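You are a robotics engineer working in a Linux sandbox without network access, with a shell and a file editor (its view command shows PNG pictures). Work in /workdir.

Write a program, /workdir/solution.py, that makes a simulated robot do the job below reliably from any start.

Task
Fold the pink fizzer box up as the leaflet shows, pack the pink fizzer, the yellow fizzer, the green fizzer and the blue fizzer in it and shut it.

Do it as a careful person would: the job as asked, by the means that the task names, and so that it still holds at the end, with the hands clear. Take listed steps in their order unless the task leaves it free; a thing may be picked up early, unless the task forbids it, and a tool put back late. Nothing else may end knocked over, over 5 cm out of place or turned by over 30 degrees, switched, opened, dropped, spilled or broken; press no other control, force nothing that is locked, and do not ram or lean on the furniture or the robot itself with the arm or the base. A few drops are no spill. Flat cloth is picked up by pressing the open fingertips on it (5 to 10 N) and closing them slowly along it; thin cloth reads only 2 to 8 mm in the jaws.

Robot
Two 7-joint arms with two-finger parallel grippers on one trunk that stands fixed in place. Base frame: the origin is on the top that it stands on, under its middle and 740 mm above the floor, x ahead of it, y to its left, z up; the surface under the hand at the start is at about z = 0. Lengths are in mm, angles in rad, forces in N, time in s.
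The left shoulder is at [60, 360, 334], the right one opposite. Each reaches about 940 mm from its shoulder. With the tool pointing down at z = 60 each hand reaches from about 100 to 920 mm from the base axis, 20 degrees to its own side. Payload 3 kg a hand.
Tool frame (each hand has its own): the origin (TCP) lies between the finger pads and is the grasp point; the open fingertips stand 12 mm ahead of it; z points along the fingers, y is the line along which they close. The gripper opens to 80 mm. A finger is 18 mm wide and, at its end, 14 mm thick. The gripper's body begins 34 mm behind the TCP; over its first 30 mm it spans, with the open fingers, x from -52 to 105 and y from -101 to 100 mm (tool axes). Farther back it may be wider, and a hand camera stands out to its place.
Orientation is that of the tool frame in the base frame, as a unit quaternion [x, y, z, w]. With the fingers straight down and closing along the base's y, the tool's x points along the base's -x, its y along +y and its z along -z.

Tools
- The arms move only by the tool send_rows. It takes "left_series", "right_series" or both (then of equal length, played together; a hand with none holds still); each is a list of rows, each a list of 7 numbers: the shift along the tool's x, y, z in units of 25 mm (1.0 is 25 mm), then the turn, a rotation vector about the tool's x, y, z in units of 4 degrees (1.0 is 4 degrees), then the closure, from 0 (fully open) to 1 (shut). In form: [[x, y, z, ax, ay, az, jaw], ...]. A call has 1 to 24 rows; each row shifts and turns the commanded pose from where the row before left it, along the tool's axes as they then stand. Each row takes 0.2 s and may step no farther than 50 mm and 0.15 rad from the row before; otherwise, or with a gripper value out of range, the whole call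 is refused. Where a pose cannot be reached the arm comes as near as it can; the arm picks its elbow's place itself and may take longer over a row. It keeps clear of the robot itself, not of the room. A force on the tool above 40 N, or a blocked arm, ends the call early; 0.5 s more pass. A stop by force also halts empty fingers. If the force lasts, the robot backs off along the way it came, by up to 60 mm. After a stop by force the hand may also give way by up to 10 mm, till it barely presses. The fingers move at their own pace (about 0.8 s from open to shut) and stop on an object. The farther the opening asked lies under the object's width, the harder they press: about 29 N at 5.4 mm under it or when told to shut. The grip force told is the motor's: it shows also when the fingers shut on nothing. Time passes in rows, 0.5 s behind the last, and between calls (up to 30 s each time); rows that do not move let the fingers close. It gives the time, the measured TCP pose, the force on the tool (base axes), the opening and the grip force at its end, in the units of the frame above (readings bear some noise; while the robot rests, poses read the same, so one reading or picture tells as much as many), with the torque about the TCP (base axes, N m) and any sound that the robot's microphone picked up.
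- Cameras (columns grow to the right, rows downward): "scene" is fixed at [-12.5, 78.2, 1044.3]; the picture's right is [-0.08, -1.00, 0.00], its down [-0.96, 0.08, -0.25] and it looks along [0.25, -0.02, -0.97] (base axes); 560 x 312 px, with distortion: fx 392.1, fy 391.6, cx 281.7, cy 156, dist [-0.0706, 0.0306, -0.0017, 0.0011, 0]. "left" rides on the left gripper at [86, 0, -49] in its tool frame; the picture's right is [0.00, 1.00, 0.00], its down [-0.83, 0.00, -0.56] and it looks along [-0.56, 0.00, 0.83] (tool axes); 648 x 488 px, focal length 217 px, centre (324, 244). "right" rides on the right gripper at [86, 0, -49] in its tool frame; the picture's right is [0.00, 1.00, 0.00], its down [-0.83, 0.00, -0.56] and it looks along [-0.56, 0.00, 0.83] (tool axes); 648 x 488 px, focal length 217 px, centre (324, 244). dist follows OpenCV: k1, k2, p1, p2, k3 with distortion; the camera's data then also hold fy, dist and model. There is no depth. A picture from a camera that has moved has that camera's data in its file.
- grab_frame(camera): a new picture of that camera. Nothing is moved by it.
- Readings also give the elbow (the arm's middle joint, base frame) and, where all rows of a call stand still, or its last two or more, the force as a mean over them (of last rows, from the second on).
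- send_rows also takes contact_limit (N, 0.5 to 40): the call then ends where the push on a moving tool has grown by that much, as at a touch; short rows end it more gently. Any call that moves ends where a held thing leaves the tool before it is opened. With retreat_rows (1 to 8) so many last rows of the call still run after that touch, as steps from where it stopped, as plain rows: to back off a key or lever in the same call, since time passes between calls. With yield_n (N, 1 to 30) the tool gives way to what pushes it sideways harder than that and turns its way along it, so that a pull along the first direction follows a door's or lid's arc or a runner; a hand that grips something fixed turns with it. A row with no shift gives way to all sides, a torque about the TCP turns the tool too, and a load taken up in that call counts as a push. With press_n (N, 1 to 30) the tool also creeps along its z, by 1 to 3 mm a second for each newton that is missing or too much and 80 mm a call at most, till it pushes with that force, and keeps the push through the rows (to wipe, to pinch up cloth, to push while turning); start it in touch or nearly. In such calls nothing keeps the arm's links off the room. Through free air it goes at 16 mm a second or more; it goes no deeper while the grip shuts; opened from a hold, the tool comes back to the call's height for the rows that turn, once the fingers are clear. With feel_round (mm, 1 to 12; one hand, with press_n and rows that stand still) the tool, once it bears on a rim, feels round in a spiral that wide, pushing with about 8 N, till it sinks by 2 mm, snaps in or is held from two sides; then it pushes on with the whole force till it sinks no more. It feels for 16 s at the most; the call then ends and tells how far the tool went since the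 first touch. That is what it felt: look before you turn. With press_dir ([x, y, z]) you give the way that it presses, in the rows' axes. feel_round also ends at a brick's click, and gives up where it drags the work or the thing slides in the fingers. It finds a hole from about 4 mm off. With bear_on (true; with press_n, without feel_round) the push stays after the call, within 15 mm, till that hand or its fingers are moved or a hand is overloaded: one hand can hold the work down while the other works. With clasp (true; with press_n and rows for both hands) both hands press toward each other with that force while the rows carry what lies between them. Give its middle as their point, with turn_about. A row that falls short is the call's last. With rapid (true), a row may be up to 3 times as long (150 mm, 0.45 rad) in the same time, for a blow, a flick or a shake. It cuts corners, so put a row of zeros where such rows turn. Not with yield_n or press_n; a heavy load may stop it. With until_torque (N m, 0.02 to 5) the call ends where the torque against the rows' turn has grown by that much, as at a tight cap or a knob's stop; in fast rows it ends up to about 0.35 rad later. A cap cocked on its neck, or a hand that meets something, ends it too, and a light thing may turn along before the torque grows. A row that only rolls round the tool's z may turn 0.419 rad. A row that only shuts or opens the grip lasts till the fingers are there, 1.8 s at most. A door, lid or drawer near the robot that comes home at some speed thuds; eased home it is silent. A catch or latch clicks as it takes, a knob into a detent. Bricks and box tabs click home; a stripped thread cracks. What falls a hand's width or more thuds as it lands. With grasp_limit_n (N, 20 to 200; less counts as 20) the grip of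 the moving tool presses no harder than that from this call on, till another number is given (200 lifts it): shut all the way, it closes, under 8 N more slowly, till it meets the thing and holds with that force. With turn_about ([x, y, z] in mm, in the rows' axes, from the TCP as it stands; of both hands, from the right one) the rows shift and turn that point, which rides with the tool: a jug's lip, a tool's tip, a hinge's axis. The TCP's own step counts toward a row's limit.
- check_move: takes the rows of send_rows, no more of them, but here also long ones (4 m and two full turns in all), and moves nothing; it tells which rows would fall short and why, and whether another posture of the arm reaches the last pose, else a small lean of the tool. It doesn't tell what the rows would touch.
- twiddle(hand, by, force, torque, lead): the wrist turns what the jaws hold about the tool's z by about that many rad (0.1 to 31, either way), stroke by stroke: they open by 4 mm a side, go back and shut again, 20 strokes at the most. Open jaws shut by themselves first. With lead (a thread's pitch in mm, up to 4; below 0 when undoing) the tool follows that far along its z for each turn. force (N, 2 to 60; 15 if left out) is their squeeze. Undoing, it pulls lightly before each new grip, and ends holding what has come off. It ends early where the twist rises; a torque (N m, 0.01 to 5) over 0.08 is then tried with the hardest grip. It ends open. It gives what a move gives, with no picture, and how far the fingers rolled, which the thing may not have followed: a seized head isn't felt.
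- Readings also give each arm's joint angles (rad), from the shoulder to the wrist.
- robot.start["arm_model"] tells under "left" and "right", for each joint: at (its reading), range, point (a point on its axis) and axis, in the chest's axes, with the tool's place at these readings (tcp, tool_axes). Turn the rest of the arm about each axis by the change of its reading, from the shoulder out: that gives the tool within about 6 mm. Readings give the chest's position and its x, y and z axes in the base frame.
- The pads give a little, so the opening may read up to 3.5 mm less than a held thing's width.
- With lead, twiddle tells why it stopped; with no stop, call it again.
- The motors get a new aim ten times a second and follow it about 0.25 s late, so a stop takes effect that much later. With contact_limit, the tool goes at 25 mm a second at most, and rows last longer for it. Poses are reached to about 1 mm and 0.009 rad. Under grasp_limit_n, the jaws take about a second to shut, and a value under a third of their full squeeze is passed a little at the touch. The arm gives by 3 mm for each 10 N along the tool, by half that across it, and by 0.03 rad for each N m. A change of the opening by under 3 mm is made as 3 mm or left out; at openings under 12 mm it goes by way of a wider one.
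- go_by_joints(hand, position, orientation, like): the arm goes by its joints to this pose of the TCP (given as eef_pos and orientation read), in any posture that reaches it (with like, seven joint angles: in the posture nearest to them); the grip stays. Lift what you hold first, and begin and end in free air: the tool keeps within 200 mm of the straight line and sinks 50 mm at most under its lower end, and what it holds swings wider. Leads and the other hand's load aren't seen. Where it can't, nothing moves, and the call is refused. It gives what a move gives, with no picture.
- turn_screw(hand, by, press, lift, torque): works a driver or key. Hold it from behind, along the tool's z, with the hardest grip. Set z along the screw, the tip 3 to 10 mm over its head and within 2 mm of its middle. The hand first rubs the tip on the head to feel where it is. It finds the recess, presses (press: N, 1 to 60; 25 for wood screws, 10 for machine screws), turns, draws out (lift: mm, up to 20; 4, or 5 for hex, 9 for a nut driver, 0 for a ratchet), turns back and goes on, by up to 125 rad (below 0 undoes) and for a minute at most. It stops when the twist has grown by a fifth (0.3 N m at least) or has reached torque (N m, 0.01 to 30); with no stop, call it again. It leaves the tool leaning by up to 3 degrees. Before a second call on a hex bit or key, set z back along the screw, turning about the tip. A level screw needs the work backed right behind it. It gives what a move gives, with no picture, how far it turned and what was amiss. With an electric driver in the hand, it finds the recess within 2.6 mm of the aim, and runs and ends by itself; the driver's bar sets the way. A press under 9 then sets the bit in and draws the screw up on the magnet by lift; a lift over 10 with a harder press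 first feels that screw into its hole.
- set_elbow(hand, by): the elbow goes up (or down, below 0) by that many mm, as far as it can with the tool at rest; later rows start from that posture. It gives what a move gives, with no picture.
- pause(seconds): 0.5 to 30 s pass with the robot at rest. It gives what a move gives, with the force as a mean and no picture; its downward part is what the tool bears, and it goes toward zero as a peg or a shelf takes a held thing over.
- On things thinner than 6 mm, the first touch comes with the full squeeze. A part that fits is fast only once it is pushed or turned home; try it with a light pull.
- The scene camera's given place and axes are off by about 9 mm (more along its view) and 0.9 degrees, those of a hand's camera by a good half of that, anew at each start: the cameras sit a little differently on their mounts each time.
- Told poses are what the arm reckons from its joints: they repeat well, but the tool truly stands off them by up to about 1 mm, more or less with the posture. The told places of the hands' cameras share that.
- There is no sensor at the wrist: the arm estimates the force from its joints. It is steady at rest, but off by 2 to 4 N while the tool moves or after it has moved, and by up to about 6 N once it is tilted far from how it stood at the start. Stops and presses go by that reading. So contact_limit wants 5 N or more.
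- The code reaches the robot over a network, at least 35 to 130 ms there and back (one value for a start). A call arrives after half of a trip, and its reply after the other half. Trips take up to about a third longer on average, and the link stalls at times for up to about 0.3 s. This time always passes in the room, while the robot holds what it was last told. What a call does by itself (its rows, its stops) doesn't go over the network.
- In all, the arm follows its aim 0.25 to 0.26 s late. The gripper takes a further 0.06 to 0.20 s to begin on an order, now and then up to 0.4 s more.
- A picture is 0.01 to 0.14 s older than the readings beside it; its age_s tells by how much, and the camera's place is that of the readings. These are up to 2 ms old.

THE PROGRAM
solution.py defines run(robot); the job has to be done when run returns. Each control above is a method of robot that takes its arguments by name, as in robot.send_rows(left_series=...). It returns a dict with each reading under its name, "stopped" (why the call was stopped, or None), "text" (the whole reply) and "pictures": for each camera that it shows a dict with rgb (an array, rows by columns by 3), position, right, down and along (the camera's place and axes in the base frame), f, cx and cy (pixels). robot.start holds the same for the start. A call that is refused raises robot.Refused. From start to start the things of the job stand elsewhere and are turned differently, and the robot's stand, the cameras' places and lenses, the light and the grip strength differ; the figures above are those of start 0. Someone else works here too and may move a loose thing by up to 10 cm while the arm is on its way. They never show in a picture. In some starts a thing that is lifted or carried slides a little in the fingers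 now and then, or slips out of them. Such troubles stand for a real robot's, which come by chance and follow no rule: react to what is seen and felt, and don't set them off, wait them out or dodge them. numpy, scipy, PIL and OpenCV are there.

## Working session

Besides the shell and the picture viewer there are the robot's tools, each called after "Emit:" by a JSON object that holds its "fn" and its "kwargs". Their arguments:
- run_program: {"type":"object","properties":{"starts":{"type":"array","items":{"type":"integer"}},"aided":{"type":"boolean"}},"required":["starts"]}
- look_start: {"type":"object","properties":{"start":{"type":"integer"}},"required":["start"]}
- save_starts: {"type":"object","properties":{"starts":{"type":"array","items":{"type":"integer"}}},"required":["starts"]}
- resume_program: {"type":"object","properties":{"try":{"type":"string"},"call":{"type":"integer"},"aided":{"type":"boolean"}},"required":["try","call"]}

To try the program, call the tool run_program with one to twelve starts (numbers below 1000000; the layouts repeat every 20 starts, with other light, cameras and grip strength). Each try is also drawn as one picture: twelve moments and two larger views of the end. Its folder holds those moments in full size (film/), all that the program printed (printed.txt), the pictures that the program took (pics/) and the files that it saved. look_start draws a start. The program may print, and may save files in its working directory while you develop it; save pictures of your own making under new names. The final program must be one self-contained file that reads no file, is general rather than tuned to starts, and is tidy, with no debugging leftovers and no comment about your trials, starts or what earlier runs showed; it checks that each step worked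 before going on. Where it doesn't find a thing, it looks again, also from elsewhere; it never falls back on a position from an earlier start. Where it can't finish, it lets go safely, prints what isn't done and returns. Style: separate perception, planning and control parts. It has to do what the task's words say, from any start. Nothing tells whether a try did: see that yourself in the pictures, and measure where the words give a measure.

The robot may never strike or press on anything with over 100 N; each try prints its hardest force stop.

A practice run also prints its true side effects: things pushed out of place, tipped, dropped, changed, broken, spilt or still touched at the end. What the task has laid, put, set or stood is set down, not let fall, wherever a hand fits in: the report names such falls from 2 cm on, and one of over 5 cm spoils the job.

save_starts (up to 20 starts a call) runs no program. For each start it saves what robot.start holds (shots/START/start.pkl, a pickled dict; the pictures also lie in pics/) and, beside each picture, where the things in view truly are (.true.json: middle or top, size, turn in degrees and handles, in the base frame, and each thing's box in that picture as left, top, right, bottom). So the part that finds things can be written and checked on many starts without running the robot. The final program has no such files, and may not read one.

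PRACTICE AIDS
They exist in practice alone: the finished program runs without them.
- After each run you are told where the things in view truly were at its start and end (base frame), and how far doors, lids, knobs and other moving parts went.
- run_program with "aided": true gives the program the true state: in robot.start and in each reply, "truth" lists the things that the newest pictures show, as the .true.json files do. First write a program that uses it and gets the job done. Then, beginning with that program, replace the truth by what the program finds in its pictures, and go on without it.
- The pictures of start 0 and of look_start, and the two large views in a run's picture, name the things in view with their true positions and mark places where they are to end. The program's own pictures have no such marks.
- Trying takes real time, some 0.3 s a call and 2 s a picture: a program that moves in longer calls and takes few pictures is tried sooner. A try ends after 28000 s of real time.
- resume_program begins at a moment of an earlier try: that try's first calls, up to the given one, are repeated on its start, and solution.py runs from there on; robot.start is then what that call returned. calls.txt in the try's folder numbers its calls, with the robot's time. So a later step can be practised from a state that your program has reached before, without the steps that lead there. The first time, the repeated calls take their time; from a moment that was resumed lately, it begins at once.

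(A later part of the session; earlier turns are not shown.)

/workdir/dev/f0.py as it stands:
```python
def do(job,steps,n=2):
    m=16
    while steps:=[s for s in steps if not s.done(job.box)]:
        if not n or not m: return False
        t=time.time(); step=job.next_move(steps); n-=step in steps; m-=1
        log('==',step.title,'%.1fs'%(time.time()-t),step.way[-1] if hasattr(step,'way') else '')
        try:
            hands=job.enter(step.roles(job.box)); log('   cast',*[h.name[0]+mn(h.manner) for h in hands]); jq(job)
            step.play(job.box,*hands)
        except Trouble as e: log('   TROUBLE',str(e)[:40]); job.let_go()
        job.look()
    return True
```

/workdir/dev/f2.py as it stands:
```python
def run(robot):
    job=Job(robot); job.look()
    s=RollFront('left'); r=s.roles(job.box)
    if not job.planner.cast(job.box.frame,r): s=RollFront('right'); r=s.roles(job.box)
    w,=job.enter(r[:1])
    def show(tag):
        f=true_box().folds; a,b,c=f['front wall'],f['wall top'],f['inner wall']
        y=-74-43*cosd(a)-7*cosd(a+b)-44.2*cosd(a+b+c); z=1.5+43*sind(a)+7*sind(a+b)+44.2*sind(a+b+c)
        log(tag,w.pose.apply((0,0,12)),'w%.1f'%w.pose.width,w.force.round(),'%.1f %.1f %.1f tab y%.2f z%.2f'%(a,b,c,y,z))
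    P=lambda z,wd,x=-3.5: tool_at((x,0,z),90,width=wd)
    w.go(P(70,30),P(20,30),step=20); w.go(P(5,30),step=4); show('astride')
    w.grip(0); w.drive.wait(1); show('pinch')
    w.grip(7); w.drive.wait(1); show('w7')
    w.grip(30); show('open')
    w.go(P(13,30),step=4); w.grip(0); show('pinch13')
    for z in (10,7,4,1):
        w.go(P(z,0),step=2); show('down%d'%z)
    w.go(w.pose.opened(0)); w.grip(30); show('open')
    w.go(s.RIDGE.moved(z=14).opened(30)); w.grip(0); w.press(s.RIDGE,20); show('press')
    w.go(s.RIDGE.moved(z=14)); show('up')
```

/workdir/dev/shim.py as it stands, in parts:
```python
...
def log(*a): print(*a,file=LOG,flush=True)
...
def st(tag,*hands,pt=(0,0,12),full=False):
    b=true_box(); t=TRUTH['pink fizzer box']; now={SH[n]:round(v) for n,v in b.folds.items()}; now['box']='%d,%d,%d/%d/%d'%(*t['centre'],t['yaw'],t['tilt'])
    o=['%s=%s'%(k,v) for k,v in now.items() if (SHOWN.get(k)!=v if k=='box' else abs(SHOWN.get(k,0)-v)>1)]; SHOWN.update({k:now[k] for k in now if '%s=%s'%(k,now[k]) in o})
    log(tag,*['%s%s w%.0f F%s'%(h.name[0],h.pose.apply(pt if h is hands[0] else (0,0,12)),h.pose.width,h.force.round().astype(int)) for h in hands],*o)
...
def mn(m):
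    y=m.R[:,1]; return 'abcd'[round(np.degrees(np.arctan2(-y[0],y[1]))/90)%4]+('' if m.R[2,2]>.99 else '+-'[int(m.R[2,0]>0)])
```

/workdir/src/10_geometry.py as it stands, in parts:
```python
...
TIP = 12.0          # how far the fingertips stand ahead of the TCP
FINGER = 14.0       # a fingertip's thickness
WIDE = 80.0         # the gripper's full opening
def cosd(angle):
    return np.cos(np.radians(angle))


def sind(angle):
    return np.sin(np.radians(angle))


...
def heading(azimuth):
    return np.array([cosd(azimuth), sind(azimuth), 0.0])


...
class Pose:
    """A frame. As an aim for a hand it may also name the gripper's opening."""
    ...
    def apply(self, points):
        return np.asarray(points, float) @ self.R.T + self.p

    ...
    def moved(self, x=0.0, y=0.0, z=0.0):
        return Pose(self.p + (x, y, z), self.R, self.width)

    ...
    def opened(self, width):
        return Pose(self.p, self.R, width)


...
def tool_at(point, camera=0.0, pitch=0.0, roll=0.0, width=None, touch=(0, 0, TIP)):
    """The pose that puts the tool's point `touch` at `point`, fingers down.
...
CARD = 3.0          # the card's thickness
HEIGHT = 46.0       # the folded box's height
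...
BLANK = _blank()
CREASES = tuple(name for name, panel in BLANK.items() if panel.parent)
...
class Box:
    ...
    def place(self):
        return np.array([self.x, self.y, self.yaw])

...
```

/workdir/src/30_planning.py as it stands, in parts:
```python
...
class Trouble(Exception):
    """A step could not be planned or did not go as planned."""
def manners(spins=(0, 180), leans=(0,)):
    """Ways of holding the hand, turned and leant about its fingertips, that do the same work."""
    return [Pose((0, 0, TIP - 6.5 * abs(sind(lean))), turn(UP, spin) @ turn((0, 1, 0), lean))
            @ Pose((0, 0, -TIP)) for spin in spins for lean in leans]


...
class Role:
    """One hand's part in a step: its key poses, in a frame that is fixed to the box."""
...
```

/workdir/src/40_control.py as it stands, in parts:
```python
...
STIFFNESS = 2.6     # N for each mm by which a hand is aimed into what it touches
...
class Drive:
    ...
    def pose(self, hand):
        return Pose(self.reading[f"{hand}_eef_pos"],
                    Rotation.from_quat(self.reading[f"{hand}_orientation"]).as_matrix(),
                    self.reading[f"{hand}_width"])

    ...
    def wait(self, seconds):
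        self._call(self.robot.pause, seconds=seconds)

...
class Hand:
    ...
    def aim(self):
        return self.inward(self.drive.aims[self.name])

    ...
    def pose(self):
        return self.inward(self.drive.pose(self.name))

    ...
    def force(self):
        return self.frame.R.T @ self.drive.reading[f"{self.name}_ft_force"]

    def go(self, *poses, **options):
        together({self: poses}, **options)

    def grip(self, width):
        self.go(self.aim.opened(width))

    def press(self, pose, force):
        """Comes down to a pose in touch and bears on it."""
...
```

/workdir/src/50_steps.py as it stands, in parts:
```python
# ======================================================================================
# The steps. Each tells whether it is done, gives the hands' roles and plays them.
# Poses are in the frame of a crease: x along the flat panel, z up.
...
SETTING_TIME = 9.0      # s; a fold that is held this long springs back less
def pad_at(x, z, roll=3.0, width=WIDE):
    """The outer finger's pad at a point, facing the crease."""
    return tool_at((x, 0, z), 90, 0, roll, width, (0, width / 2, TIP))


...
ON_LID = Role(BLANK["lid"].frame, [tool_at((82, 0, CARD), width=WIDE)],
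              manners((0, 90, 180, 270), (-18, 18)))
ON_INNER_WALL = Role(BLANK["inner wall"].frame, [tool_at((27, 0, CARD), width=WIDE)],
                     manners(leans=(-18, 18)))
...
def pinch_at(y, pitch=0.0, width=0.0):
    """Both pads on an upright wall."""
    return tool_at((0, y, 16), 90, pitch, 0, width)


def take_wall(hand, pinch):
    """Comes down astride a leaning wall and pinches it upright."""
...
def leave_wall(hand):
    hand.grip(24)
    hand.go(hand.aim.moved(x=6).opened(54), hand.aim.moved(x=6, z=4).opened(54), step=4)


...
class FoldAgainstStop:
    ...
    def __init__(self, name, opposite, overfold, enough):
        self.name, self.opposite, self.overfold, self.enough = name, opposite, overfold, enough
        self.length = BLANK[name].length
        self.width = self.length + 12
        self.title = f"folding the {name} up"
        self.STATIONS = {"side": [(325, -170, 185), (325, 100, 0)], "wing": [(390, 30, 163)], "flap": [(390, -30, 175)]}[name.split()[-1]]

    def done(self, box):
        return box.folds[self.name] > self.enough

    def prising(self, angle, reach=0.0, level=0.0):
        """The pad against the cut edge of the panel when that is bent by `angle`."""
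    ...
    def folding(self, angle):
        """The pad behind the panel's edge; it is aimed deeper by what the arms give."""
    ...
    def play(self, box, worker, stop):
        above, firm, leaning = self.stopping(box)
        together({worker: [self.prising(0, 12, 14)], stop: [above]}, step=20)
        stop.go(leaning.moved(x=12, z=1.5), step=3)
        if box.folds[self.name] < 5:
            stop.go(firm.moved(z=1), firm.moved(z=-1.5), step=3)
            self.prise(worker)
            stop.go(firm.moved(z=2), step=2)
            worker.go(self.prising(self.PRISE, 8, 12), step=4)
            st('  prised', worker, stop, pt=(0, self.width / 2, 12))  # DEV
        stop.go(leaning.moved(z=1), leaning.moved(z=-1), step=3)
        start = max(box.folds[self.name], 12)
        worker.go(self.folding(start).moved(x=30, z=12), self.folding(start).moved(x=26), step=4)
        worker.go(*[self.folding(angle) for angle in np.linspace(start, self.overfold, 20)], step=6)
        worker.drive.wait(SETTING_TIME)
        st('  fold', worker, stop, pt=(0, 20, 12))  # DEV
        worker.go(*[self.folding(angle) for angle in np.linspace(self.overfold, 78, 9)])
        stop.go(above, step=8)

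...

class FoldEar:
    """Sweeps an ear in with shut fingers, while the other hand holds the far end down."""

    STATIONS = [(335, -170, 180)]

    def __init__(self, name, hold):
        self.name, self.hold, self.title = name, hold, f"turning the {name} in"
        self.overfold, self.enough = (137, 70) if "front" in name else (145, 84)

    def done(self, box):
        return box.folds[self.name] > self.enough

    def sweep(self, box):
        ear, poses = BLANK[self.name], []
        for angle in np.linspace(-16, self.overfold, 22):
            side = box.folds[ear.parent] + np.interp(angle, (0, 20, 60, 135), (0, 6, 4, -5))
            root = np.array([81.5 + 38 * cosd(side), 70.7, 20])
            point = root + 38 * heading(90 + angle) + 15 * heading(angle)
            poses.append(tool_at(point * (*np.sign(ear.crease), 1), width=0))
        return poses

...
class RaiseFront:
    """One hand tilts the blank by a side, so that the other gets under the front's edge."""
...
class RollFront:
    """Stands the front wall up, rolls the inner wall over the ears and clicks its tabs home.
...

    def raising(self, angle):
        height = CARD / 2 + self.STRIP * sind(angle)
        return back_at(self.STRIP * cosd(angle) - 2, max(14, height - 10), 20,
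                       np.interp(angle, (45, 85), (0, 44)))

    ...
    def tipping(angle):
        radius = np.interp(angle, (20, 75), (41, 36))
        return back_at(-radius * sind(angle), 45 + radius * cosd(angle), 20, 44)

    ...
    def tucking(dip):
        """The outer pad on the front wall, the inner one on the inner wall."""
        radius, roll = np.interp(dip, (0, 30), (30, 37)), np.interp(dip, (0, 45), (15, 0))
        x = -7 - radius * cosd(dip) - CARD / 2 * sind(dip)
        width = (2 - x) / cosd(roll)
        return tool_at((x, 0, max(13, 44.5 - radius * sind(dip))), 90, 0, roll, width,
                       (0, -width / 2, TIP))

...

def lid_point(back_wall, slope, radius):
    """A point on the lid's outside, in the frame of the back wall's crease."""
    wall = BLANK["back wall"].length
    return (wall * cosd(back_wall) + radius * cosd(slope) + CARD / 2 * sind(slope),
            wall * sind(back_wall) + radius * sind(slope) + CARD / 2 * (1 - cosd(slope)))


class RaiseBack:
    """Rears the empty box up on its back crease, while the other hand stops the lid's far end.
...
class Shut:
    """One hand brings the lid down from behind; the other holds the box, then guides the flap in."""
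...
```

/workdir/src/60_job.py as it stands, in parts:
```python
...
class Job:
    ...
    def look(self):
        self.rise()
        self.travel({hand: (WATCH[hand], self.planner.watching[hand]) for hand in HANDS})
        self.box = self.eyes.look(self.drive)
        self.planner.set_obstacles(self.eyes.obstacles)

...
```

Emit:
{"fn": "resume_program", "kwargs": {"try": "087_start13", "call": 326, "aided": true}}

```text
start 13: the program ran to its end; ended at 642 s after 26 calls; force stops 1, the hardest at 45 N; side effects: none; picture: runs/088_start13/film.png
truly, at the start (base frame, mm): pink fizzer box middle [327.0, -59.0, 2.0], turned 171.0 degrees; pink fizzer middle [332.0, 333.0, 13.0], turned 94.0 degrees; pink fizzer box inside top [327.0, -61.0, 3.0], turned 171.0 degrees; yellow fizzer middle [327.0, 409.0, 13.0], turned 94.0 degrees; green fizzer middle [256.0, 328.0, 13.0], turned 94.0 degrees; blue fizzer middle [251.0, 404.0, 13.0], turned 94.0 degrees; fizzer box leaflet middle [599.0, 249.0, 133.0], turned -88.0 degrees; pink fizzer box left front ear middle [443.0, 22.0, 2.0], turned to -0.0 degrees (shut 90.0, open 0.0); pink fizzer box left side middle [429.0, -75.0, 2.0], turned to 0.0 degrees (shut 90.0, open 0.0); pink fizzer box inner wall middle [349.0, 84.0, 2.0], turned to 0.0 degrees (shut 90.0, open 0.0); pink fizzer box wall top middle [345.0, 60.0, 2.0], turned to -0.0 degrees (shut 90.0, open 0.0); pink fizzer box front wall middle [341.0, 35.0, 2.0], turned to -0.0 degrees (shut 90.0, open 0.0); fizzer tray middle [292.0, 368.0, 6.0], turned 94.0 degrees; pink fizzer box left back ear middle [414.0, -169.0, 2.0], turned to 0.0 degrees (shut 90.0, open 0.0); pink fizzer box right front ear middle [240.0,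 53.0, 2.0], turned to -0.0 degrees (shut 90.0, open 0.0); pink fizzer box back wall middle [312.0, -154.0, 2.0], turned to -0.0 degrees (shut 90.0, open 0.0)
truly, at the end (base frame, mm): pink fizzer box middle [388.0, -112.0, 2.0], turned 152.0 degrees; pink fizzer middle [332.0, 333.0, 13.0], turned 94.0 degrees; pink fizzer box inside top [388.0, -114.0, 3.0], turned 152.0 degrees; yellow fizzer middle [327.0, 409.0, 13.0], turned 94.0 degrees; green fizzer middle [256.0, 328.0, 13.0], turned 94.0 degrees; blue fizzer middle [251.0, 404.0, 13.0], turned 94.0 degrees; pink fizzer box right front ear middle [374.0, -24.0, 24.0], turned to 89.5 degrees (shut 90.0, open 0.0); pink fizzer box wall top middle [422.0, -50.0, 45.0], turned to 82.1 degrees (shut 90.0, open 0.0); pink fizzer box inner wall middle [420.0, -53.0, 24.0], turned to 96.8 degrees (shut 90.0, open 0.0); pink fizzer box front wall middle [424.0, -47.0, 23.0], turned to 89.3 degrees (shut 90.0, open 0.0); pink fizzer box right side middle [316.0, -73.0, 23.0], turned to 88.6 degrees (shut 90.0, open 0.0); pink fizzer box right back ear middle [305.0, -146.0, 24.0], turned to 94.0 degrees (shut 90.0, open 0.0); pink fizzer box left side middle [461.0, -151.0, 23.0], turned to 88.6 degrees (shut 90.0, open 0.0); pink fizzer box left back ear middle [406.0, -201.0, 24.0], turned to 91.3 degrees (shut 90.0, open 0.0); pink fizzer box back wall middle [343.0, -197.0, 2.0], turned to -0.3 degrees (shut 90.0, open 0.0); pink fizzer box lid middle [300.0, -276.0, 2.0], turned to 0.3 degrees (shut 90.0, open 0.0)
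truly, parts that move: pink fizzer box left front ear turns from 90 (shut) to 0 (open) degrees: -0 at the start, -0 to 91.4 on the way, 89.5 at the end; pink fizzer box left side turns from 90 (shut) to 0 (open) degrees: 0 at the start, 0 to 90.2 on the way, 88.6 at the end; pink fizzer box inner wall turns from 90 (shut) to 0 (open) degrees: 0 at the start, 0 to 110.3 on the way, 96.8 at the end; pink fizzer box wall top turns from 90 (shut) to 0 (open) degrees: -0 at the start, -0 to 98.2 on the way, 82.1 at the end; pink fizzer box front wall turns from 90 (shut) to 0 (open) degrees: -0 at the start, -0 to 90.6 on the way, 89.3 at the end; pink fizzer box left back ear turns from 90 (shut) to 0 (open) degrees: 0 at the start, 0 to 91.6 on the way, 91.3 at the end; pink fizzer box right front ear turns from 90 (shut) to 0 (open) degrees: -0 at the start, -0 to 96.9 on the way, 89.5 at the end; pink fizzer box back wall turns from 90 (shut) to 0 (open) degrees: -0 at the start, -0.9 to 1.2 on the way, -0.3 at the end
```

```bash
cd /workdir && sh dev/lg
```

```text
look t=604 n=2 fw=89 wt=71 iw=104 Rs=88 RFe=90 RBe=94 Ls=88 LFe=90 LBe=91 box=387,-114,2/152/0
astride [-3.9  0.   5.3] w30.0 [0. 1. 1.] 89.3 70.7 104.1 tab y-63.40 z2.93
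pinch [-3.9  0.   5.3] w9.0 [-0.  1.  1.] 90.0 69.8 110.3 tab y-67.51 z2.72
w7 [-3.9  0.   5.3] w9.2 [-0.  1.  1.] 90.0 69.9 110.1 tab y-67.43 z2.71
open [-4.  -0.   5.4] w30.2 [-0.  1.  1.] 87.2 68.6 83.8 tab y-47.35 z9.20
pinch13 [-4.   0.1 12.6] w9.0 [-1.  2.  1.] 89.9 72.6 107.7 tab y-67.55 z2.41
down10 [-3.4  0.1  9.5] w9.0 [ 0.  1. -1.] 89.9 72.6 107.7 tab y-67.55 z2.41
down7 [-3.5 -0.2  7. ] w9.0 [-0.  2.  1.] 89.9 72.6 107.6 tab y-67.48 z2.40
down4 [-3.1 -0.3  7. ] w9.0 [-0.  1.  6.] 89.9 72.9 107.4 tab y-67.54 z2.37
down1 [-2.7 -0.4  6.8] w9.0 [-2.  1. 15.] 89.9 73.4 106.9 tab y-67.52 z2.31
open [-2.9 -0.5  6.4] w30.0 [ 0.  1. -1.] 89.6 74.2 104.5 tab y-66.27 z2.27
   ! heard: click, click
press [-4.5 -0.1 46.7] w0.0 [-5.  3. 18.] 89.3 81.8 97.1 tab y-66.22 z1.40
up [-5.5 -0.4 58.9] w0.0 [-1.  0.  2.] 89.3 82.1 96.8 tab y-66.22 z1.37
```

```bash
cd /workdir && python3 - <<'E'
s=open('dev/f2.py').read()
s=s[:s.index("    P=lambda")]+'''    P=lambda z,wd,x=-3.5,p=0: tool_at((x,0,z),90,p,width=wd)
    log(mn(w.manner))
    w.go(P(70,30),P(20,30),step=20); w.go(P(15,30),step=4); show('astride')
    w.grip(0); w.drive.wait(1); show('pinch')
    w.grip(6.5); w.drive.wait(1); show('w6.5')
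    for z in (12,9,6,3):
        w.go(P(z,6.5),step=1); show('down%d'%z)
    w.go(w.pose.opened(6.5)); w.grip(30); show('open')
    sg=-1 if mn(w.manner)[0]=='a' else 1
    w.go(P(30,30,p=sg*20),step=4)
    for z in (24,21,18,15,12,9,6):
        w.go(P(z,30,p=sg*20),step=2); show('palm%d'%z)
        if w.force[2]>6: break
'''
open('dev/f2.py','w').write(s)
E
sh dev/rs f2 087_start13 326
```

```text
(no output)
```

Emit:
{"fn": "resume_program", "kwargs": {"try": "087_start13", "call": 326, "aided": true}}

```text
start 13: the program ran to its end; ended at 631 s after 20 calls; force stops 0; side effects: fizzer box roll is still touched; picture: runs/089_start13/film.png
truly, at the start (base frame, mm): pink fizzer box middle [327.0, -59.0, 2.0], turned 171.0 degrees; pink fizzer middle [332.0, 333.0, 13.0], turned 94.0 degrees; pink fizzer box inside top [327.0, -61.0, 3.0], turned 171.0 degrees; yellow fizzer middle [327.0, 409.0, 13.0], turned 94.0 degrees; green fizzer middle [256.0, 328.0, 13.0], turned 94.0 degrees; blue fizzer middle [251.0, 404.0, 13.0], turned 94.0 degrees; fizzer box leaflet middle [599.0, 249.0, 133.0], turned -88.0 degrees; pink fizzer box left front ear middle [443.0, 22.0, 2.0], turned to -0.0 degrees (shut 90.0, open 0.0); pink fizzer box left side middle [429.0, -75.0, 2.0], turned to 0.0 degrees (shut 90.0, open 0.0); pink fizzer box inner wall middle [349.0, 84.0, 2.0], turned to 0.0 degrees (shut 90.0, open 0.0); pink fizzer box wall top middle [345.0, 60.0, 2.0], turned to -0.0 degrees (shut 90.0, open 0.0); pink fizzer box front wall middle [341.0, 35.0, 2.0], turned to -0.0 degrees (shut 90.0, open 0.0); fizzer tray middle [292.0, 368.0, 6.0], turned 94.0 degrees; pink fizzer box left back ear middle [414.0, -169.0, 2.0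], turned to 0.0 degrees (shut 90.0, open 0.0); pink fizzer box right front ear middle [240.0, 53.0, 2.0], turned to -0.0 degrees (shut 90.0, open 0.0); pink fizzer box back wall middle [312.0, -154.0, 2.0], turned to -0.0 degrees (shut 90.0, open 0.0)
truly, at the end (base frame, mm): pink fizzer box middle [387.0, -113.0, 2.0], turned 152.0 degrees; pink fizzer middle [332.0, 333.0, 13.0], turned 94.0 degrees; pink fizzer box inside top [386.0, -114.0, 3.0], turned 152.0 degrees; yellow fizzer middle [327.0, 409.0, 13.0], turned 94.0 degrees; green fizzer middle [256.0, 328.0, 13.0], turned 94.0 degrees; blue fizzer middle [251.0, 404.0, 13.0], turned 94.0 degrees; pink fizzer box right front ear middle [372.0, -24.0, 24.0], turned to 89.5 degrees (shut 90.0, open 0.0); pink fizzer box inner wall middle [419.0, -54.0, 24.0], turned to 98.6 degrees (shut 90.0, open 0.0); pink fizzer box wall top middle [421.0, -50.0, 45.0], turned to 80.3 degrees (shut 90.0, open 0.0); pink fizzer box front wall middle [422.0, -47.0, 23.0], turned to 89.4 degrees (shut 90.0, open 0.0); pink fizzer box right side middle [315.0, -74.0, 23.0], turned to 88.6 degrees (shut 90.0, open 0.0); pink fizzer box right back ear middle [304.0, -146.0, 24.0], turned to 94.1 degrees (shut 90.0, open 0.0); pink fizzer box left side middle [460.0, -152.0, 23.0], turned to 88.6 degrees (shut 90.0, open 0.0); pink fizzer box left back ear middle [405.0, -202.0, 24.0], turned to 91.3 degrees (shut 90.0, open 0.0); pink fizzer box back wall middle [342.0, -197.0, 2.0], turned to -0.1 degrees (shut 90.0, open 0.0); pink fizzer box lid middle [299.0, -277.0, 2.0], turned to 0.0 degrees (shut 90.0, open 0.0)
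truly, parts that move: pink fizzer box left front ear turns from 90 (shut) to 0 (open) degrees: -0 at the start, -0 to -0 on the way, -0 at the end; pink fizzer box left side turns from 90 (shut) to 0 (open) degrees: 0 at the start, 0 to 88.6 on the way, 88.6 at the end; pink fizzer box inner wall turns from 90 (shut) to 0 (open) degrees: 0 at the start, 0 to 108.4 on the way, 98.6 at the end; pink fizzer box wall top turns from 90 (shut) to 0 (open) degrees: -0 at the start, -0 to 80.9 on the way, 80.3 at the end; pink fizzer box front wall turns from 90 (shut) to 0 (open) degrees: -0 at the start, -0 to 90 on the way, 89.4 at the end; pink fizzer box left back ear turns from 90 (shut) to 0 (open) degrees: 0 at the start, 0 to 91.4 on the way, 91.3 at the end; pink fizzer box right front ear turns from 90 (shut) to 0 (open) degrees: -0 at the start, -0 to 89.5 on the way, 89.5 at the end; pink fizzer box back wall turns from 90 (shut) to 0 (open) degrees: -0 at the start, -0.7 to 0.1 on the way, -0.1 at the end
```

```bash
cd /workdir && sh dev/lg
```

```text
look t=604 n=2 fw=89 wt=71 iw=104 Rs=88 RFe=90 RBe=94 Ls=88 LFe=90 LBe=91 box=387,-114,2/152/0
a+
astride [-3.6 -0.1 15.3] w30.0 [0. 1. 1.] 89.3 70.7 104.1 tab y-63.40 z2.93
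pinch [-3.6 -0.1 15.3] w9.0 [0. 1. 0.] 89.9 72.0 108.2 tab y-67.50 z2.47
w6.5 [-3.6 -0.1 15.2] w9.2 [0. 1. 0.] 89.9 72.1 108.1 tab y-67.49 z2.46
down12 [-3.3 -0.3 15. ] w9.2 [-3.  3. 11.] 89.8 72.5 107.7 tab y-67.48 z2.43
down9 [-2.9 -0.3 14.9] w9.2 [-4.  3. 18.] 89.8 73.6 106.7 tab y-67.52 z2.30
   ! heard: click, click
down6 [-2.8 -0.5 14.1] w9.2 [-6.  4. 22.] 89.6 80.3 100.2 tab y-67.49 z1.53
down3 [-2.5 -0.5 12.5] w9.4 [-7.  4. 27.] 89.6 80.8 99.7 tab y-67.48 z1.47
open [-2.6 -0.4 12.4] w30.2 [1. 2. 0.] 89.4 80.3 98.6 tab y-66.25 z1.57
palm24 [-3.4 -0.4 24.3] w30.2 [-1.  2.  3.] 89.4 80.3 98.6 tab y-66.25 z1.57
palm21 [-3.4 -0.6 22.6] w30.2 [-2.  2.  7.] 89.4 80.3 98.6 tab y-66.25 z1.57
```

```bash
cd /workdir && grep -n "def prising" -A8 runs/076_start13/solution.py; grep -n "PUSH, BEAR" runs/076_start13/solution.py; grep -n "def prise" -A16 runs/076_start13/solution.py;  cut -c1-330 runs/086_start7/log.txt | tail -7; grep -E "prised|fold |up |==|look" runs/083_start13/log.txt | cut -c1-150 | head -32
```

```text
881:    def prising(self, angle, reach=0.0, level=0.0):
882-        """The pad against the cut edge of the panel when that is bent by `angle`."""
883-        rise = self.length * sind(angle)
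884-        roll = max(-6.0, -np.degrees((rise - CARD - 1.5) / (self.width + FINGER)))
885-        return pad_at(self.length * cosd(angle) + reach, level + rise, roll, self.width)
886-
887-    def folding(self, angle):
888-        """The pad behind the panel's edge; it is aimed deeper by what the arms give."""
889-        roll = np.interp(angle, (70, 135), (5, 20))
869:    PUSH, BEAR, PRISE = 28.0, 4.0, 32.0
926:    def prise(self, hand):
927-        hand.go(self.prising(0, 8, 4), self.prising(0, 7, -1.5), step=3)
928-        level = hand.pose.apply((0, self.width / 2, TIP))[2]
929-        reach = -14.0
930-        for _ in range(6):
931-            hand.go(self.prising(0, reach, level - self.BEAR / STIFFNESS), step=1.5)
932-            if hand.force[0] > self.PUSH - 3:
933-                break
934-            reach -= min(8.0, 2 * (self.PUSH - hand.force[0]) / STIFFNESS)
935-            level -= 0.7 * (self.BEAR - hand.force[2]) / STIFFNESS
936-        st('  push %.0f %.1f' % (reach, level), hand, pt=(0, self.width / 2, 12))  # DEV
937-        hand.go(*[self.prising(angle, reach, level) for angle in np.linspace(0, self.PRISE, 15)])
938-        st('  up', hand, pt=(0, self.width / 2, 12))  # DEV
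939-        hand.go(hand.aim.moved(x=8 - reach, z=12), step=4)
940-        st('  prised', hand, pt=(0, self.width / 2, 12))  # DEV
941-
942-
look t=5 n=4 box=337,-164,2/172/0
80 0 -22 (x50.7 z0.7 r1.9 F-1,6 a0.0) (x31.6 z1.3 r1.2 F24,2 a1.1) (x30.6 z7.2 r-2.3 F23,-1 a7.7) (x52.4 z6.5 r-1.2 F-1,0 a1.0)
80 0 -22 (x52.1 z0.7 r1.9 F0,4 a1.0) (x32.3 z1.2 r1.4 F22,1 a1.7) (x31.0 z7.8 r-2.7 F22,0 a10.1) (x31.5 z3.9 r-0.5 F20,0 a5.4) (x53.7 z2.6 r0.4 F-2,0 a1.1)
80 0 -22 (x53.4 z0.4 r1.8 F-2,8 a1.1) (x33.7 z1.0 r1.4 F23,7 a1.5) (x32.2 z7.6 r-2.8 F22,0 a10.2) (x32.2 z7.6 r-2.8 F22,1 a10.2) (x32.2 z4.5 r-1.1 F20,2 a6.6) (x55.2 z3.5 r-0.2 F0,0 a1.2)
80 0 -22 (x55.2 z0.5 r1.8 F-1,11 a1.2) (x34.6 z0.6 r1.7 F22,7 a1.1) (x32.3 z10.1 r-4.7 F17,1 a14.0) (x32.3 z10.1 r-4.6 F17,2 a14.0) (x33.0 z4.5 r-1.0 F15,5 a6.3) (x55.9 z3.4 r-0.2 F-4,5 a0.9)
55.5 0 -26 (x57.2 z2.5 r2.0 F-3,16 a-0.2) (x28.8 z3.1 r1.6 F10,10 a-0.1) (x23.1 z5.9 r-2.5 F2,3 a0.0) (x22.6 z9.8 r-5.6 F2,1 a0.0) (x22.9 z3.9 r-0.6 F1,1 a0.0) (x57.3 z5.2 r-0.8 F0,0 a0.0)
55.5 0 -26 (x57.7 z0.6 r2.4 F-1,12 a0.0) (x33.3 z0.7 r2.2 F22,9 a0.0) (x31.3 z7.0 r-3.3 F18,1 a8.5) (x30.8 z10.7 r-6.3 F19,1 a13.4) (x29.0 z16.0 r-6.9 F22,0 a14.0) (x18.6 z19.4 r-5.9 F0,-1 a-0.5) (x52.6 z20.8 r-6.0 F-1,-1 a-0.4)
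look t=6 n=4 box=327,-59,2/171/0
== folding the right side up 0.1s 
  up l[ 8.5 -0.1 23.7] w55 F[ 0  0 -1] Rs=12 box=330,-62,2/172/0
  prised l[44.2 -0.4 34.3] w56 F[-1  0 -3] r[84.4 -0.4  2.5] w50 F[-1  1 -2] box=328,-62,2/172/0
  fold l[-29.3   0.2  23.4] w40 F[ 1 -2  8] r[86.8 -0.8  1.2] w49 F[6 1 1] Rs=140 RFe=-7 RBe=-7 box=332,-63,2/172/0
look t=63 n=29 Rs=83 RFe=-1 RBe=-1 box=333,-62,2/171/0
== dragging the box to where the arms have room 5.4s [-72.7  72.7 -24.2]
look t=87 n=44 Rs=83
== folding the left side up 0.1s 
  up r[ 9.5 -0.1 21.9] w55 F[-1 -1  0] Rs=87 Ls=10 box=393,-146,2/146/0
  prised r[45.1 -0.1 34.2] w55 F[ 0  1 -1] l[12.8 -0.3  2.6] w60 F[ 2  1 -3] Rs=85 box=394,-147,2/146/0
  fold r[-27.1   0.9  23. ] w40 F[ 0 -1 10] l[13.1  0.6  2.1] w60 F[4 1 2] Rs=88 Ls=141 LFe=-10 LBe=-10 box=391,-145,2/147/0
look t=146 n=69 Rs=82 Ls=84 LFe=-1 LBe=-1 box=390,-144,2/148/0
== turning the left back ear in 0.1s 
look t=178 n=84 Ls=84 LBe=53 box=396,-124,2/148/0
== turning the left back ear in 0.2s 
look t=210 n=99 LBe=92 box=396,-125,2/148/0
== dragging the box to where the arms have room 3.0s [ 0.  76.4 25.5]
look t=233 n=114 Ls=84
== turning the right front ear in 0.0s 
look t=262 n=128 RFe=41 box=381,-232,2/169/0
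== turning the right front ear in 0.0s 
look t=299 n=143 Rs=76 RFe=86
== turning the left front ear in 0.1s 
look t=337 n=158 Ls=76 LFe=88
== dragging the box to where the arms have room 3.0s [ 18. -36.  12.]
look t=356 n=172 Ls=84 box=371,-193,2/-179/0
== turning the right back ear in 0.1s 
look t=392 n=187 RBe=95
== raising the front wall 0.0s 
look t=422 n=206 fw=31 wt=1 iw=1 Ls=84
== rolling the front wall over 0.1s 
```

```bash
cd /workdir && for d in runs/0[5-8]*; do [ -f $d/log.txt ] && awk -v d=$d '/== turning/{t=$4" "$5; getline; c=$2; while((getline l)>0){ if(l ~ /^  ear/){print substr(d,6), t, c, substr(l,6,125)} ; if (l ~ /^look/) break}}' $d/log.txt; done | tail -32
```

```text
058_start13 front ears l0  l[ 31.4 -70.5  63.1] w0 F[ 0 -1 -2] r[109.9  -0.    4.9] w80 F[ 0 -9 31] bw=-1 Ls=61 LFe=74
058_start13 front ears l0  l[31.6 71.4 62.5] w0 F[ 0  1 -2] r[109.9   0.1   4.9] w80 F[-1 -8 30] lid=1 Rs=63 RFe=72
058_start13 back ears r0  r[31.3 70.7 63.1] w0 F[ 0 -2 -1] l[77.8  0.2  4.3] w80 F[ 1  7 26] Ls=62 LBe=75 box=383,-123,2/168/0
061_start13 left back rd  r[-50.9  56.8  20.4] w0 F[3 1 2] l[27.   0.2  3.3] w80 F[ 2  4 19] Ls=77 LBe=146 box=309,-171,2/169/0
061_start13 right front la  l[ 51.4 -57.1  19.7] w0 F[-1 -1  0] r[81.6 -0.3  3.5] w80 F[ 1 -7 22] RFe=141
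061_start13 right back lb  l[50.7 57.2 20.3] w0 F[0 1 1] r[82.7  0.3  3.5] w80 F[-1 -4 23] Rs=80 RBe=143
061_start13 left front lb  l[-50.2 -56.6  20.2] w0 F[ 0 -1 -1] r[82.3  0.3  3.4] w80 F[-3 -8 21] LFe=144
083_start13 left back rd  r[-56.5  55.3  20.4] w0 F[-9 22  5] l[33.7 -2.1  2.8] w80 F[14  4 22] Ls=92 LBe=92 box=400,-119,2/148/1
083_start13 left back rd  r[-55.2  48.8  20. ] w0 F[ 2 -1  0] l[27.4 -0.7  3.1] w80 F[ 1  7 22] Ls=78 LBe=155 box=397,-125,2/148/0
083_start13 right front lb  l[ 52.6 -53.3  19.9] w0 F[0 0 0] r[81.9  0.2  3.3] w80 F[-1 -9 24] Rs=78 RFe=146
083_start13 left front lb  l[-52.3 -53.2  19.8] w0 F[ 1 -1 -1] r[81.9  0.3  3.5] w80 F[-1 -7 24] Ls=78 LFe=148
083_start13 right back lb  l[60.1 48.4 19.6] w0 F[ 0 -1  1] r[81.7  0.   4.1] w80 F[ 3 -5 22] RBe=160
```

```bash
cd /workdir && python3 - <<'E'
s=open('src/50_steps.py').read()
def sub(a,b,new,incl=False):
    global s
    i=s.index(a); j=s.index(b,i)
    s=s[:i]+new+s[j:]
def rep(a,b):
    global s
    assert a in s,a
    s=s.replace(a,b)
rep("        self.width = self.length + 12\n","")
sub("    def done(self, box):\n        return box.folds[self.name] > self.enough\n\n    def prising","    def folding",'''    def due(self, box):
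        folds = box.folds
        if any(folds[name] > 25 for name in CREASES if BLANK[name].parent == self.name):
            return False
        return folds[self.name] < self.STARTED or (folds[self.name] < self.enough
                                                   and folds[self.opposite] >= self.STARTED)

    def prising(self, angle, reach=0.0, level=0.0):
        """The pad against the cut edge of the panel when that is bent by `angle`."""
        roll = -np.degrees((self.length * sind(min(angle, 25)) - CARD) / (WIDE + FINGER))
        return pad_at(self.length * cosd(angle) + reach, level + self.length * sind(angle), roll)

''')
rep("PUSH, BEAR, PRISE = 28.0, 4.0, 32.0","PUSH, BEAR = 28.0, 4.0\n    STARTED, PRISE, HALFWAY = 14.0, 32.0, 52.0")
sub("        if box.folds[self.name] < 5:","class FoldEar",'''        if box.folds[self.name] < 7:
            self.prise(worker, stop, firm)
        stop.go(leaning.moved(z=1), leaning.moved(z=-1), step=3)
        start = max(box.folds[self.name], 12)
        end = self.overfold if box.folds[self.opposite] >= self.STARTED else self.HALFWAY
        worker.go(self.folding(start).moved(x=30, z=12), self.folding(start).moved(x=26), step=4)
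        worker.go(*[self.folding(angle) for angle in np.arange(end, start - 3, -7)[::-1]], step=6)
        if end == self.overfold:
            worker.drive.wait(SETTING_TIME)
            st('  fold', worker, stop, pt=(0, 20, 12))  # DEV
            worker.go(*[self.folding(angle) for angle in np.linspace(end, 78, 9)])
        else:
            st('  half', worker, stop, pt=(0, 20, 12))  # DEV
            worker.go(self.folding(25).moved(x=26), step=6)
        stop.go(above, step=8)

    def prise(self, hand, stop, place):
        for drift in (0, 2, 4):
            stop.go(place.moved(z=1), place.moved(z=-1.5), step=3)
            hand.go(self.prising(0, 9 + drift, 4), self.prising(0, 8 + drift, -1.5), step=3)
            level, reach = hand.pose.apply((0, WIDE / 2, TIP))[2], -14.0
            for _ in range(6):
                hand.go(self.prising(0, reach, level - self.BEAR / STIFFNESS), step=1.5)
                if hand.force[0] > self.PUSH - 3:
                    break
                reach -= min(8.0, 2 * (self.PUSH - hand.force[0]) / STIFFNESS)
                level -= 0.7 * (self.BEAR - hand.force[2]) / STIFFNESS
            st('  push %.0f %.1f' % (reach, level), hand, pt=(0, WIDE / 2, 12))  # DEV
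            hand.go(*[self.prising(angle, reach, level) for angle in np.linspace(0, 24, 14)])
            st('  up', hand, pt=(0, WIDE / 2, 12))  # DEV
            gripping = hand.force[0] > 8
            hand.go(*[self.prising(angle, reach, level) for angle in np.linspace(26, self.PRISE, 4)])
            st('  up', hand, pt=(0, WIDE / 2, 12))  # DEV
            stop.go(place.moved(z=2), step=2)
            hand.go(self.prising(self.PRISE, 8, 12), step=4)
            st('  prised')  # DEV
            if gripping:
                return
        raise Trouble(f"the {self.name} slipped off the pad")


''')
rep('''    def done(self, box):
        return box.folds[self.name] > self.enough
''','''    def due(self, box):
        return box.folds[self.name] < self.enough
''')
sub("            side = box.folds[ear.parent] +","            poses.append",'''            side = box.folds[ear.parent] + np.interp(angle, (0, 20, 60), (0, 4, -2))
            radius, height = (np.interp(angle, (40, 110), ends) for ends in ((44, 35), (16, 23)))
            root = np.array([81.5 + 38 * cosd(side), 70.7, height])
            point = root + radius * heading(90 + angle) + 15 * heading(angle)
''')
rep('''"""Sweeps an ear in with shut fingers, while the other hand holds the far end down."""''','''"""Sweeps an ear in with shut fingers, while the other hand holds the far end down.

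    The fingers rub upward and toward the ear's root, which keeps its corner off the base.
    """''')
rep('(137, 70) if "front" in name else (145, 84)','(136, 70) if "front" in name else (143, 84)')
rep('''    def done(self, box):
        return box.folds["front wall"] > 14''','''    def due(self, box):
        return box.folds["front wall"] < 14''')
sub('''    def done(self, box):
        return min(box.folds[name] for name in ("front wall"''',"    def raising",'''    def due(self, box):
        folds = box.folds
        return folds["front wall"] < 80 or folds["wall top"] + folds["inner wall"] < 160

''')
sub("    RIDGE = ","def lid_point",'''    PINCH, RIDGE = pinch_at(0).moved(x=-3.5), tool_at((-6, 0, HEIGHT), 90, width=0)

    def roles(self, box):
        start = min(box.folds["front wall"], 80)
        return [Role(BLANK["front wall"].frame @ Pose((0, -52 * self.sign, 0)),
                     [self.raising(start).moved(x=16), self.tucking(15), self.tucking(45), self.PINCH],
                     manners(leans=(0, 12)) + manners([90 + 90 * self.sign], [-12])),
                Role(BLANK[self.side].frame, [pinch_at(45 * self.sign, 8 * self.sign)])]

    def play(self, box, worker, holder):
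        start = min(box.folds["front wall"], 80)
        take_wall(holder, self.roles(box)[1].keys[0])
        if box.folds["wall top"] + box.folds["inner wall"] < 60:
            worker.go(self.raising(start).moved(x=16, z=10), self.raising(start).moved(x=12), step=12)
            worker.go(*[self.raising(angle) for angle in np.arange(start, 100, 4)], step=8)
            worker.go(*[self.tipping(angle) for angle in range(20, 91, 5)], step=5)
        else:
            worker.go(self.tucking(0).moved(x=8 + 43 * cosd(start), z=2), self.tucking(0), step=5)
        st('  tipped', worker, holder)  # DEV
        for dip in range(15, 91, 15):
            with suppress(Halted):
                worker.go(self.tucking(dip - 7), self.tucking(dip), step=3)
        worker.go(self.PINCH)
        leave_wall(holder)
        self.latch(worker)

    def latch(self, hand):
        """The pads hold the tabs over their slots and rub the inner wall down."""
        hand.drive.heard = ""
        for _ in range(3):
            hand.go(self.PINCH.moved(z=-2))
            hand.grip(6.5)
            st('  tucked', hand)  # DEV
            for _ in range(5):
                if "click" not in hand.drive.heard and hand.force[2] < 26:
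                    hand.go(hand.aim.moved(z=-3), step=1)
            st('  rubbed', hand)  # DEV
            hand.go(hand.pose.opened(6.5))
            hand.grip(30)
            hand.go(self.RIDGE.moved(z=14).opened(30))
            hand.grip(0)
            hand.press(self.RIDGE, 20)
            st('  pressed', hand)  # DEV
            hand.go(self.RIDGE.moved(z=14))
            if "click" in hand.drive.heard:
                return
            hand.grip(44)
            hand.go(self.PINCH.moved(x=-12).opened(44), step=10)
            hand.go(self.PINCH, step=4)
        raise Trouble("the tabs did not click home")


''')
rep("max(13, 44.5 - radius","max(16, 44.5 - radius")
rep('''    def done(self, box):
        return box.folds["back wall"] > 24''','''    def due(self, box):
        return box.folds["back wall"] < 24''')
rep('''    def done(self, box):
        return box.folds["back wall"] + box.folds["lid"] > 174 and box.folds["lid flap"] > 70''','''    def due(self, box):
        return box.folds["back wall"] + box.folds["lid"] < 174''')
rep("Each tells whether it is done","Each tells whether it is due")
open('src/50_steps.py','w').write(s)
E
sed -i 's/if not s.done(job.box)\]/if s.due(job.box)]/; s/while steps:=\[s for s in steps/while steps:=[s for s in all_/; s/def do(job,steps,n=2)/def do(job,all_,n=2)/' dev/f0.py
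cat > dev/f1.py <<'E'
def stages():
    F=FoldAgainstStop
    return [[F('right side','left side',148,74),F('left side','right side',148,74)],[FoldEar(e,h) for e in CREASES if 'ear' in e for h in(ON_INNER_WALL,ON_LID)['front' in e:]],[RaiseFront('left'),RaiseFront('right')],[RollFront('left'),RollFront('right')],
      [F('right lid wing','left lid wing',161,87),F('left lid wing','right lid wing',161,87),F('lid flap','front wall',164,93)],[RaiseBack()],[Shut()]]
def run(robot):
    job=Job(robot); job.look()
    for s in stages()[:UPTO]:
        if not do(job,s,len(s)+3): break
UPTO=6
E
sh dev/mk f1
```

```text
(no output)
```

Emit:
{"fn": "run_program", "kwargs": {"starts": [13,7], "aided": true}}

```text
start 13: the program ran to its end; ended at 924 s after 466 calls; force stops 2, the hardest at 40 N; side effects: none; picture: runs/090_start13/film.png
truly, at the start (base frame, mm): pink fizzer box middle [327.0, -59.0, 2.0], turned 171.0 degrees; pink fizzer middle [332.0, 333.0, 13.0], turned 94.0 degrees; pink fizzer box inside top [327.0, -61.0, 3.0], turned 171.0 degrees; yellow fizzer middle [327.0, 409.0, 13.0], turned 94.0 degrees; green fizzer middle [256.0, 328.0, 13.0], turned 94.0 degrees; blue fizzer middle [251.0, 404.0, 13.0], turned 94.0 degrees; fizzer box leaflet middle [599.0, 249.0, 133.0], turned -88.0 degrees; pink fizzer box left front ear middle [443.0, 22.0, 2.0], turned to -0.0 degrees (shut 90.0, open 0.0); pink fizzer box left side middle [429.0, -75.0, 2.0], turned to 0.0 degrees (shut 90.0, open 0.0); pink fizzer box inner wall middle [349.0, 84.0, 2.0], turned to 0.0 degrees (shut 90.0, open 0.0); pink fizzer box wall top middle [345.0, 60.0, 2.0], turned to -0.0 degrees (shut 90.0, open 0.0); pink fizzer box front wall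 middle [341.0, 35.0, 2.0], turned to -0.0 degrees (shut 90.0, open 0.0); fizzer tray middle [292.0, 368.0, 6.0], turned 94.0 degrees; pink fizzer box left back ear middle [414.0, -169.0, 2.0], turned to 0.0 degrees (shut 90.0, open 0.0); pink fizzer box right front ear middle [240.0, 53.0, 2.0], turned to -0.0 degrees (shut 90.0, open 0.0); pink fizzer box back wall middle [312.0, -154.0, 2.0], turned to -0.0 degrees (shut 90.0, open 0.0)
truly, at the end (base frame, mm): pink fizzer box middle [384.0, -44.0, 2.0], turned -179.0 degrees; pink fizzer middle [332.0, 333.0, 13.0], turned 94.0 degrees; pink fizzer box inside top [384.0, -45.0, 3.0], turned -179.0 degrees; green fizzer middle [256.0, 328.0, 13.0], turned 94.0 degrees; pink fizzer box lid flap middle [389.0, -284.0, 67.0], turned to 96.1 degrees (shut 90.0, open 0.0); pink fizzer box left lid wing middle [464.0, -219.0, 55.0], turned to 92.8 degrees (shut 90.0, open 0.0); pink fizzer box lid middle [388.0, -221.0, 38.0], turned to -24.3 degrees (shut 90.0, open 0.0); pink fizzer box right lid wing middle [311.0, -222.0, 55.0], turned to 91.9 degrees (shut 90.0, open 0.0); pink fizzer box wall top middle [383.0, 27.0, 45.0], turned to 85.5 degrees (shut 90.0, open 0.0); pink fizzer box front wall middle [383.0, 31.0, 23.0], turned to 89.3 degrees (shut 90.0, open 0.0); pink fizzer box back wall middle [386.0, -136.0, 14.0], turned to 34.7 degrees (shut 90.0, open 0.0); pink fizzer box inner wall middle [383.0, 24.0, 24.0], turned to 93.5 degrees (shut 90.0, open 0.0); pink fizzer box left back ear middle [443.0, -113.0, 23.0], turned to 90.0 degrees (shut 90.0, open 0.0); pink fizzer box right back ear middle [328.0, -116.0, 23.0], turned to 88.8 degrees (shut 90.0, open 0.0); pink fizzer box right side middle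 [303.0, -45.0, 23.0], turned to 88.9 degrees (shut 90.0, open 0.0); pink fizzer box left side middle [466.0, -42.0, 23.0], turned to 89.7 degrees (shut 90.0, open 0.0)
truly, parts that move: pink fizzer box left front ear turns from 90 (shut) to 0 (open) degrees: -0 at the start, -0.9 to 144.2 on the way, 89.5 at the end; pink fizzer box left side turns from 90 (shut) to 0 (open) degrees: 0 at the start, 0 to 135 on the way, 89.7 at the end; pink fizzer box inner wall turns from 90 (shut) to 0 (open) degrees: 0 at the start, 0 to 107.8 on the way, 93.5 at the end; pink fizzer box wall top turns from 90 (shut) to 0 (open) degrees: -0 at the start, -0.3 to 97.8 on the way, 85.5 at the end; pink fizzer box front wall turns from 90 (shut) to 0 (open) degrees: -0 at the start, -0.2 to 90.7 on the way, 89.3 at the end; pink fizzer box left back ear turns from 90 (shut) to 0 (open) degrees: 0 at the start, -1 to 153 on the way, 90 at the end; pink fizzer box right front ear turns from 90 (shut) to 0 (open) degrees: -0 at the start, -8.7 to 141.7 on the way, 89.5 at the end; pink fizzer box back wall turns from 90 (shut) to 0 (open) degrees: -0 at the start, -0.4 to 34.7 on the way, 34.7 at the end

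start 7: the program ran to its end; ended at 1163 s after 609 calls; force stops 1, the hardest at 40 N; side effects: none; picture: runs/090_start7/film.png
truly, at the start (base frame, mm): pink fizzer box middle [337.0, -164.0, 2.0], turned 172.0 degrees; pink fizzer middle [327.0, 349.0, 13.0], turned -83.0 degrees; pink fizzer box inside top [336.0, -165.0, 3.0], turned 172.0 degrees; yellow fizzer middle [336.0, 273.0, 13.0], turned -83.0 degrees; green fizzer middle [402.0, 358.0, 13.0], turned -83.0 degrees; blue fizzer middle [411.0, 282.0, 13.0], turned -83.0 degrees; fizzer box leaflet middle [572.0, 154.0, 133.0], turned -90.0 degrees; pink fizzer box left front ear middle [452.0, -81.0, 2.0], turned to -0.0 degrees (shut 90.0, open 0.0); fizzer tray middle [369.0, 315.0, 6.0], turned -83.0 degrees; pink fizzer box left side middle [439.0, -178.0, 2.0], turned to 0.0 degrees (shut 90.0, open 0.0); pink fizzer box wall top middle [353.0, -44.0, 2.0], turned to -0.0 degrees (shut 90.0, open 0.0); pink fizzer box inner wall middle [356.0, -20.0, 2.0], turned to 0.0 degrees (shut 90.0, open 0.0); pink fizzer box front wall middle [350.0, -69.0, 2.0], turned to -0.0 degrees (shut 90.0, open 0.0); pink fizzer box left back ear middle [426.0, -272.0, 2.0], turned to 0.0 degrees (shut 90.0, open 0.0); pink fizzer box back wall middle [324.0, -259.0, 2.0], turned to -0.0 degrees (shut 90.0, open 0.0); pink fizzer box right front ear middle [248.0, -53.0, 2.0], turned to -0.0 degrees (shut 90.0, open 0.0)
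truly, at the end (base frame, mm): pink fizzer box middle [349.0, -32.0, 2.0], turned -174.0 degrees; pink fizzer middle [327.0, 349.0, 13.0], turned -83.0 degrees; pink fizzer box inside top [349.0, -34.0, 3.0], turned -174.0 degrees; yellow fizzer middle [336.0, 273.0, 13.0], turned -83.0 degrees; green fizzer middle [402.0, 358.0, 13.0], turned -83.0 degrees; blue fizzer middle [411.0, 282.0, 13.0], turned -83.0 degrees; pink fizzer box lid flap middle [373.0, -267.0, 80.0], turned to 95.3 degrees (shut 90.0, open 0.0); pink fizzer box left lid wing middle [443.0, -198.0, 61.0], turned to 91.0 degrees (shut 90.0, open 0.0); pink fizzer box lid middle [367.0, -208.0, 45.0], turned to -15.8 degrees (shut 90.0, open 0.0); pink fizzer box right lid wing middle [291.0, -214.0, 61.0], turned to 92.2 degrees (shut 90.0, open 0.0); pink fizzer box wall top middle [341.0, 39.0, 45.0], turned to 85.7 degrees (shut 90.0, open 0.0); pink fizzer box front wall middle [341.0, 42.0, 23.0], turned to 89.3 degrees (shut 90.0, open 0.0); pink fizzer box inner wall middle [342.0, 35.0, 24.0], turned to 93.3 degrees (shut 90.0, open 0.0); pink fizzer box left back ear middle [413.0, -96.0, 23.0], turned to 90.4 degrees (shut 90.0, open 0.0); pink fizzer box back wall middle [358.0, -124.0, 13.0], turned to 32.5 degrees (shut 90.0, open 0.0); fizzer box leaflet middle [572.0, 154.0, 133.0], turned -90.0 degrees
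truly, parts that move: pink fizzer box left front ear turns from 90 (shut) to 0 (open) degrees: -0 at the start, -11.1 to 142.7 on the way, 89.5 at the end; pink fizzer box left side turns from 90 (shut) to 0 (open) degrees: 0 at the start, 0 to 141.5 on the way, 89.5 at the end; pink fizzer box wall top turns from 90 (shut) to 0 (open) degrees: -0 at the start, -0.2 to 97.9 on the way, 85.7 at the end; pink fizzer box inner wall turns from 90 (shut) to 0 (open) degrees: 0 at the start, 0 to 108.3 on the way, 93.3 at the end; pink fizzer box front wall turns from 90 (shut) to 0 (open) degrees: -0 at the start, -0 to 90.7 on the way, 89.3 at the end; pink fizzer box left back ear turns from 90 (shut) to 0 (open) degrees: 0 at the start, -11.4 to 154.3 on the way, 90.4 at the end; pink fizzer box back wall turns from 90 (shut) to 0 (open) degrees: -0 at the start, -0.4 to 32.5 on the way, 32.5 at the end; pink fizzer box right front ear turns from 90 (shut) to 0 (open) degrees: -0 at the start, -0.6 to 144.2 on the way, 89.5 at the end
```

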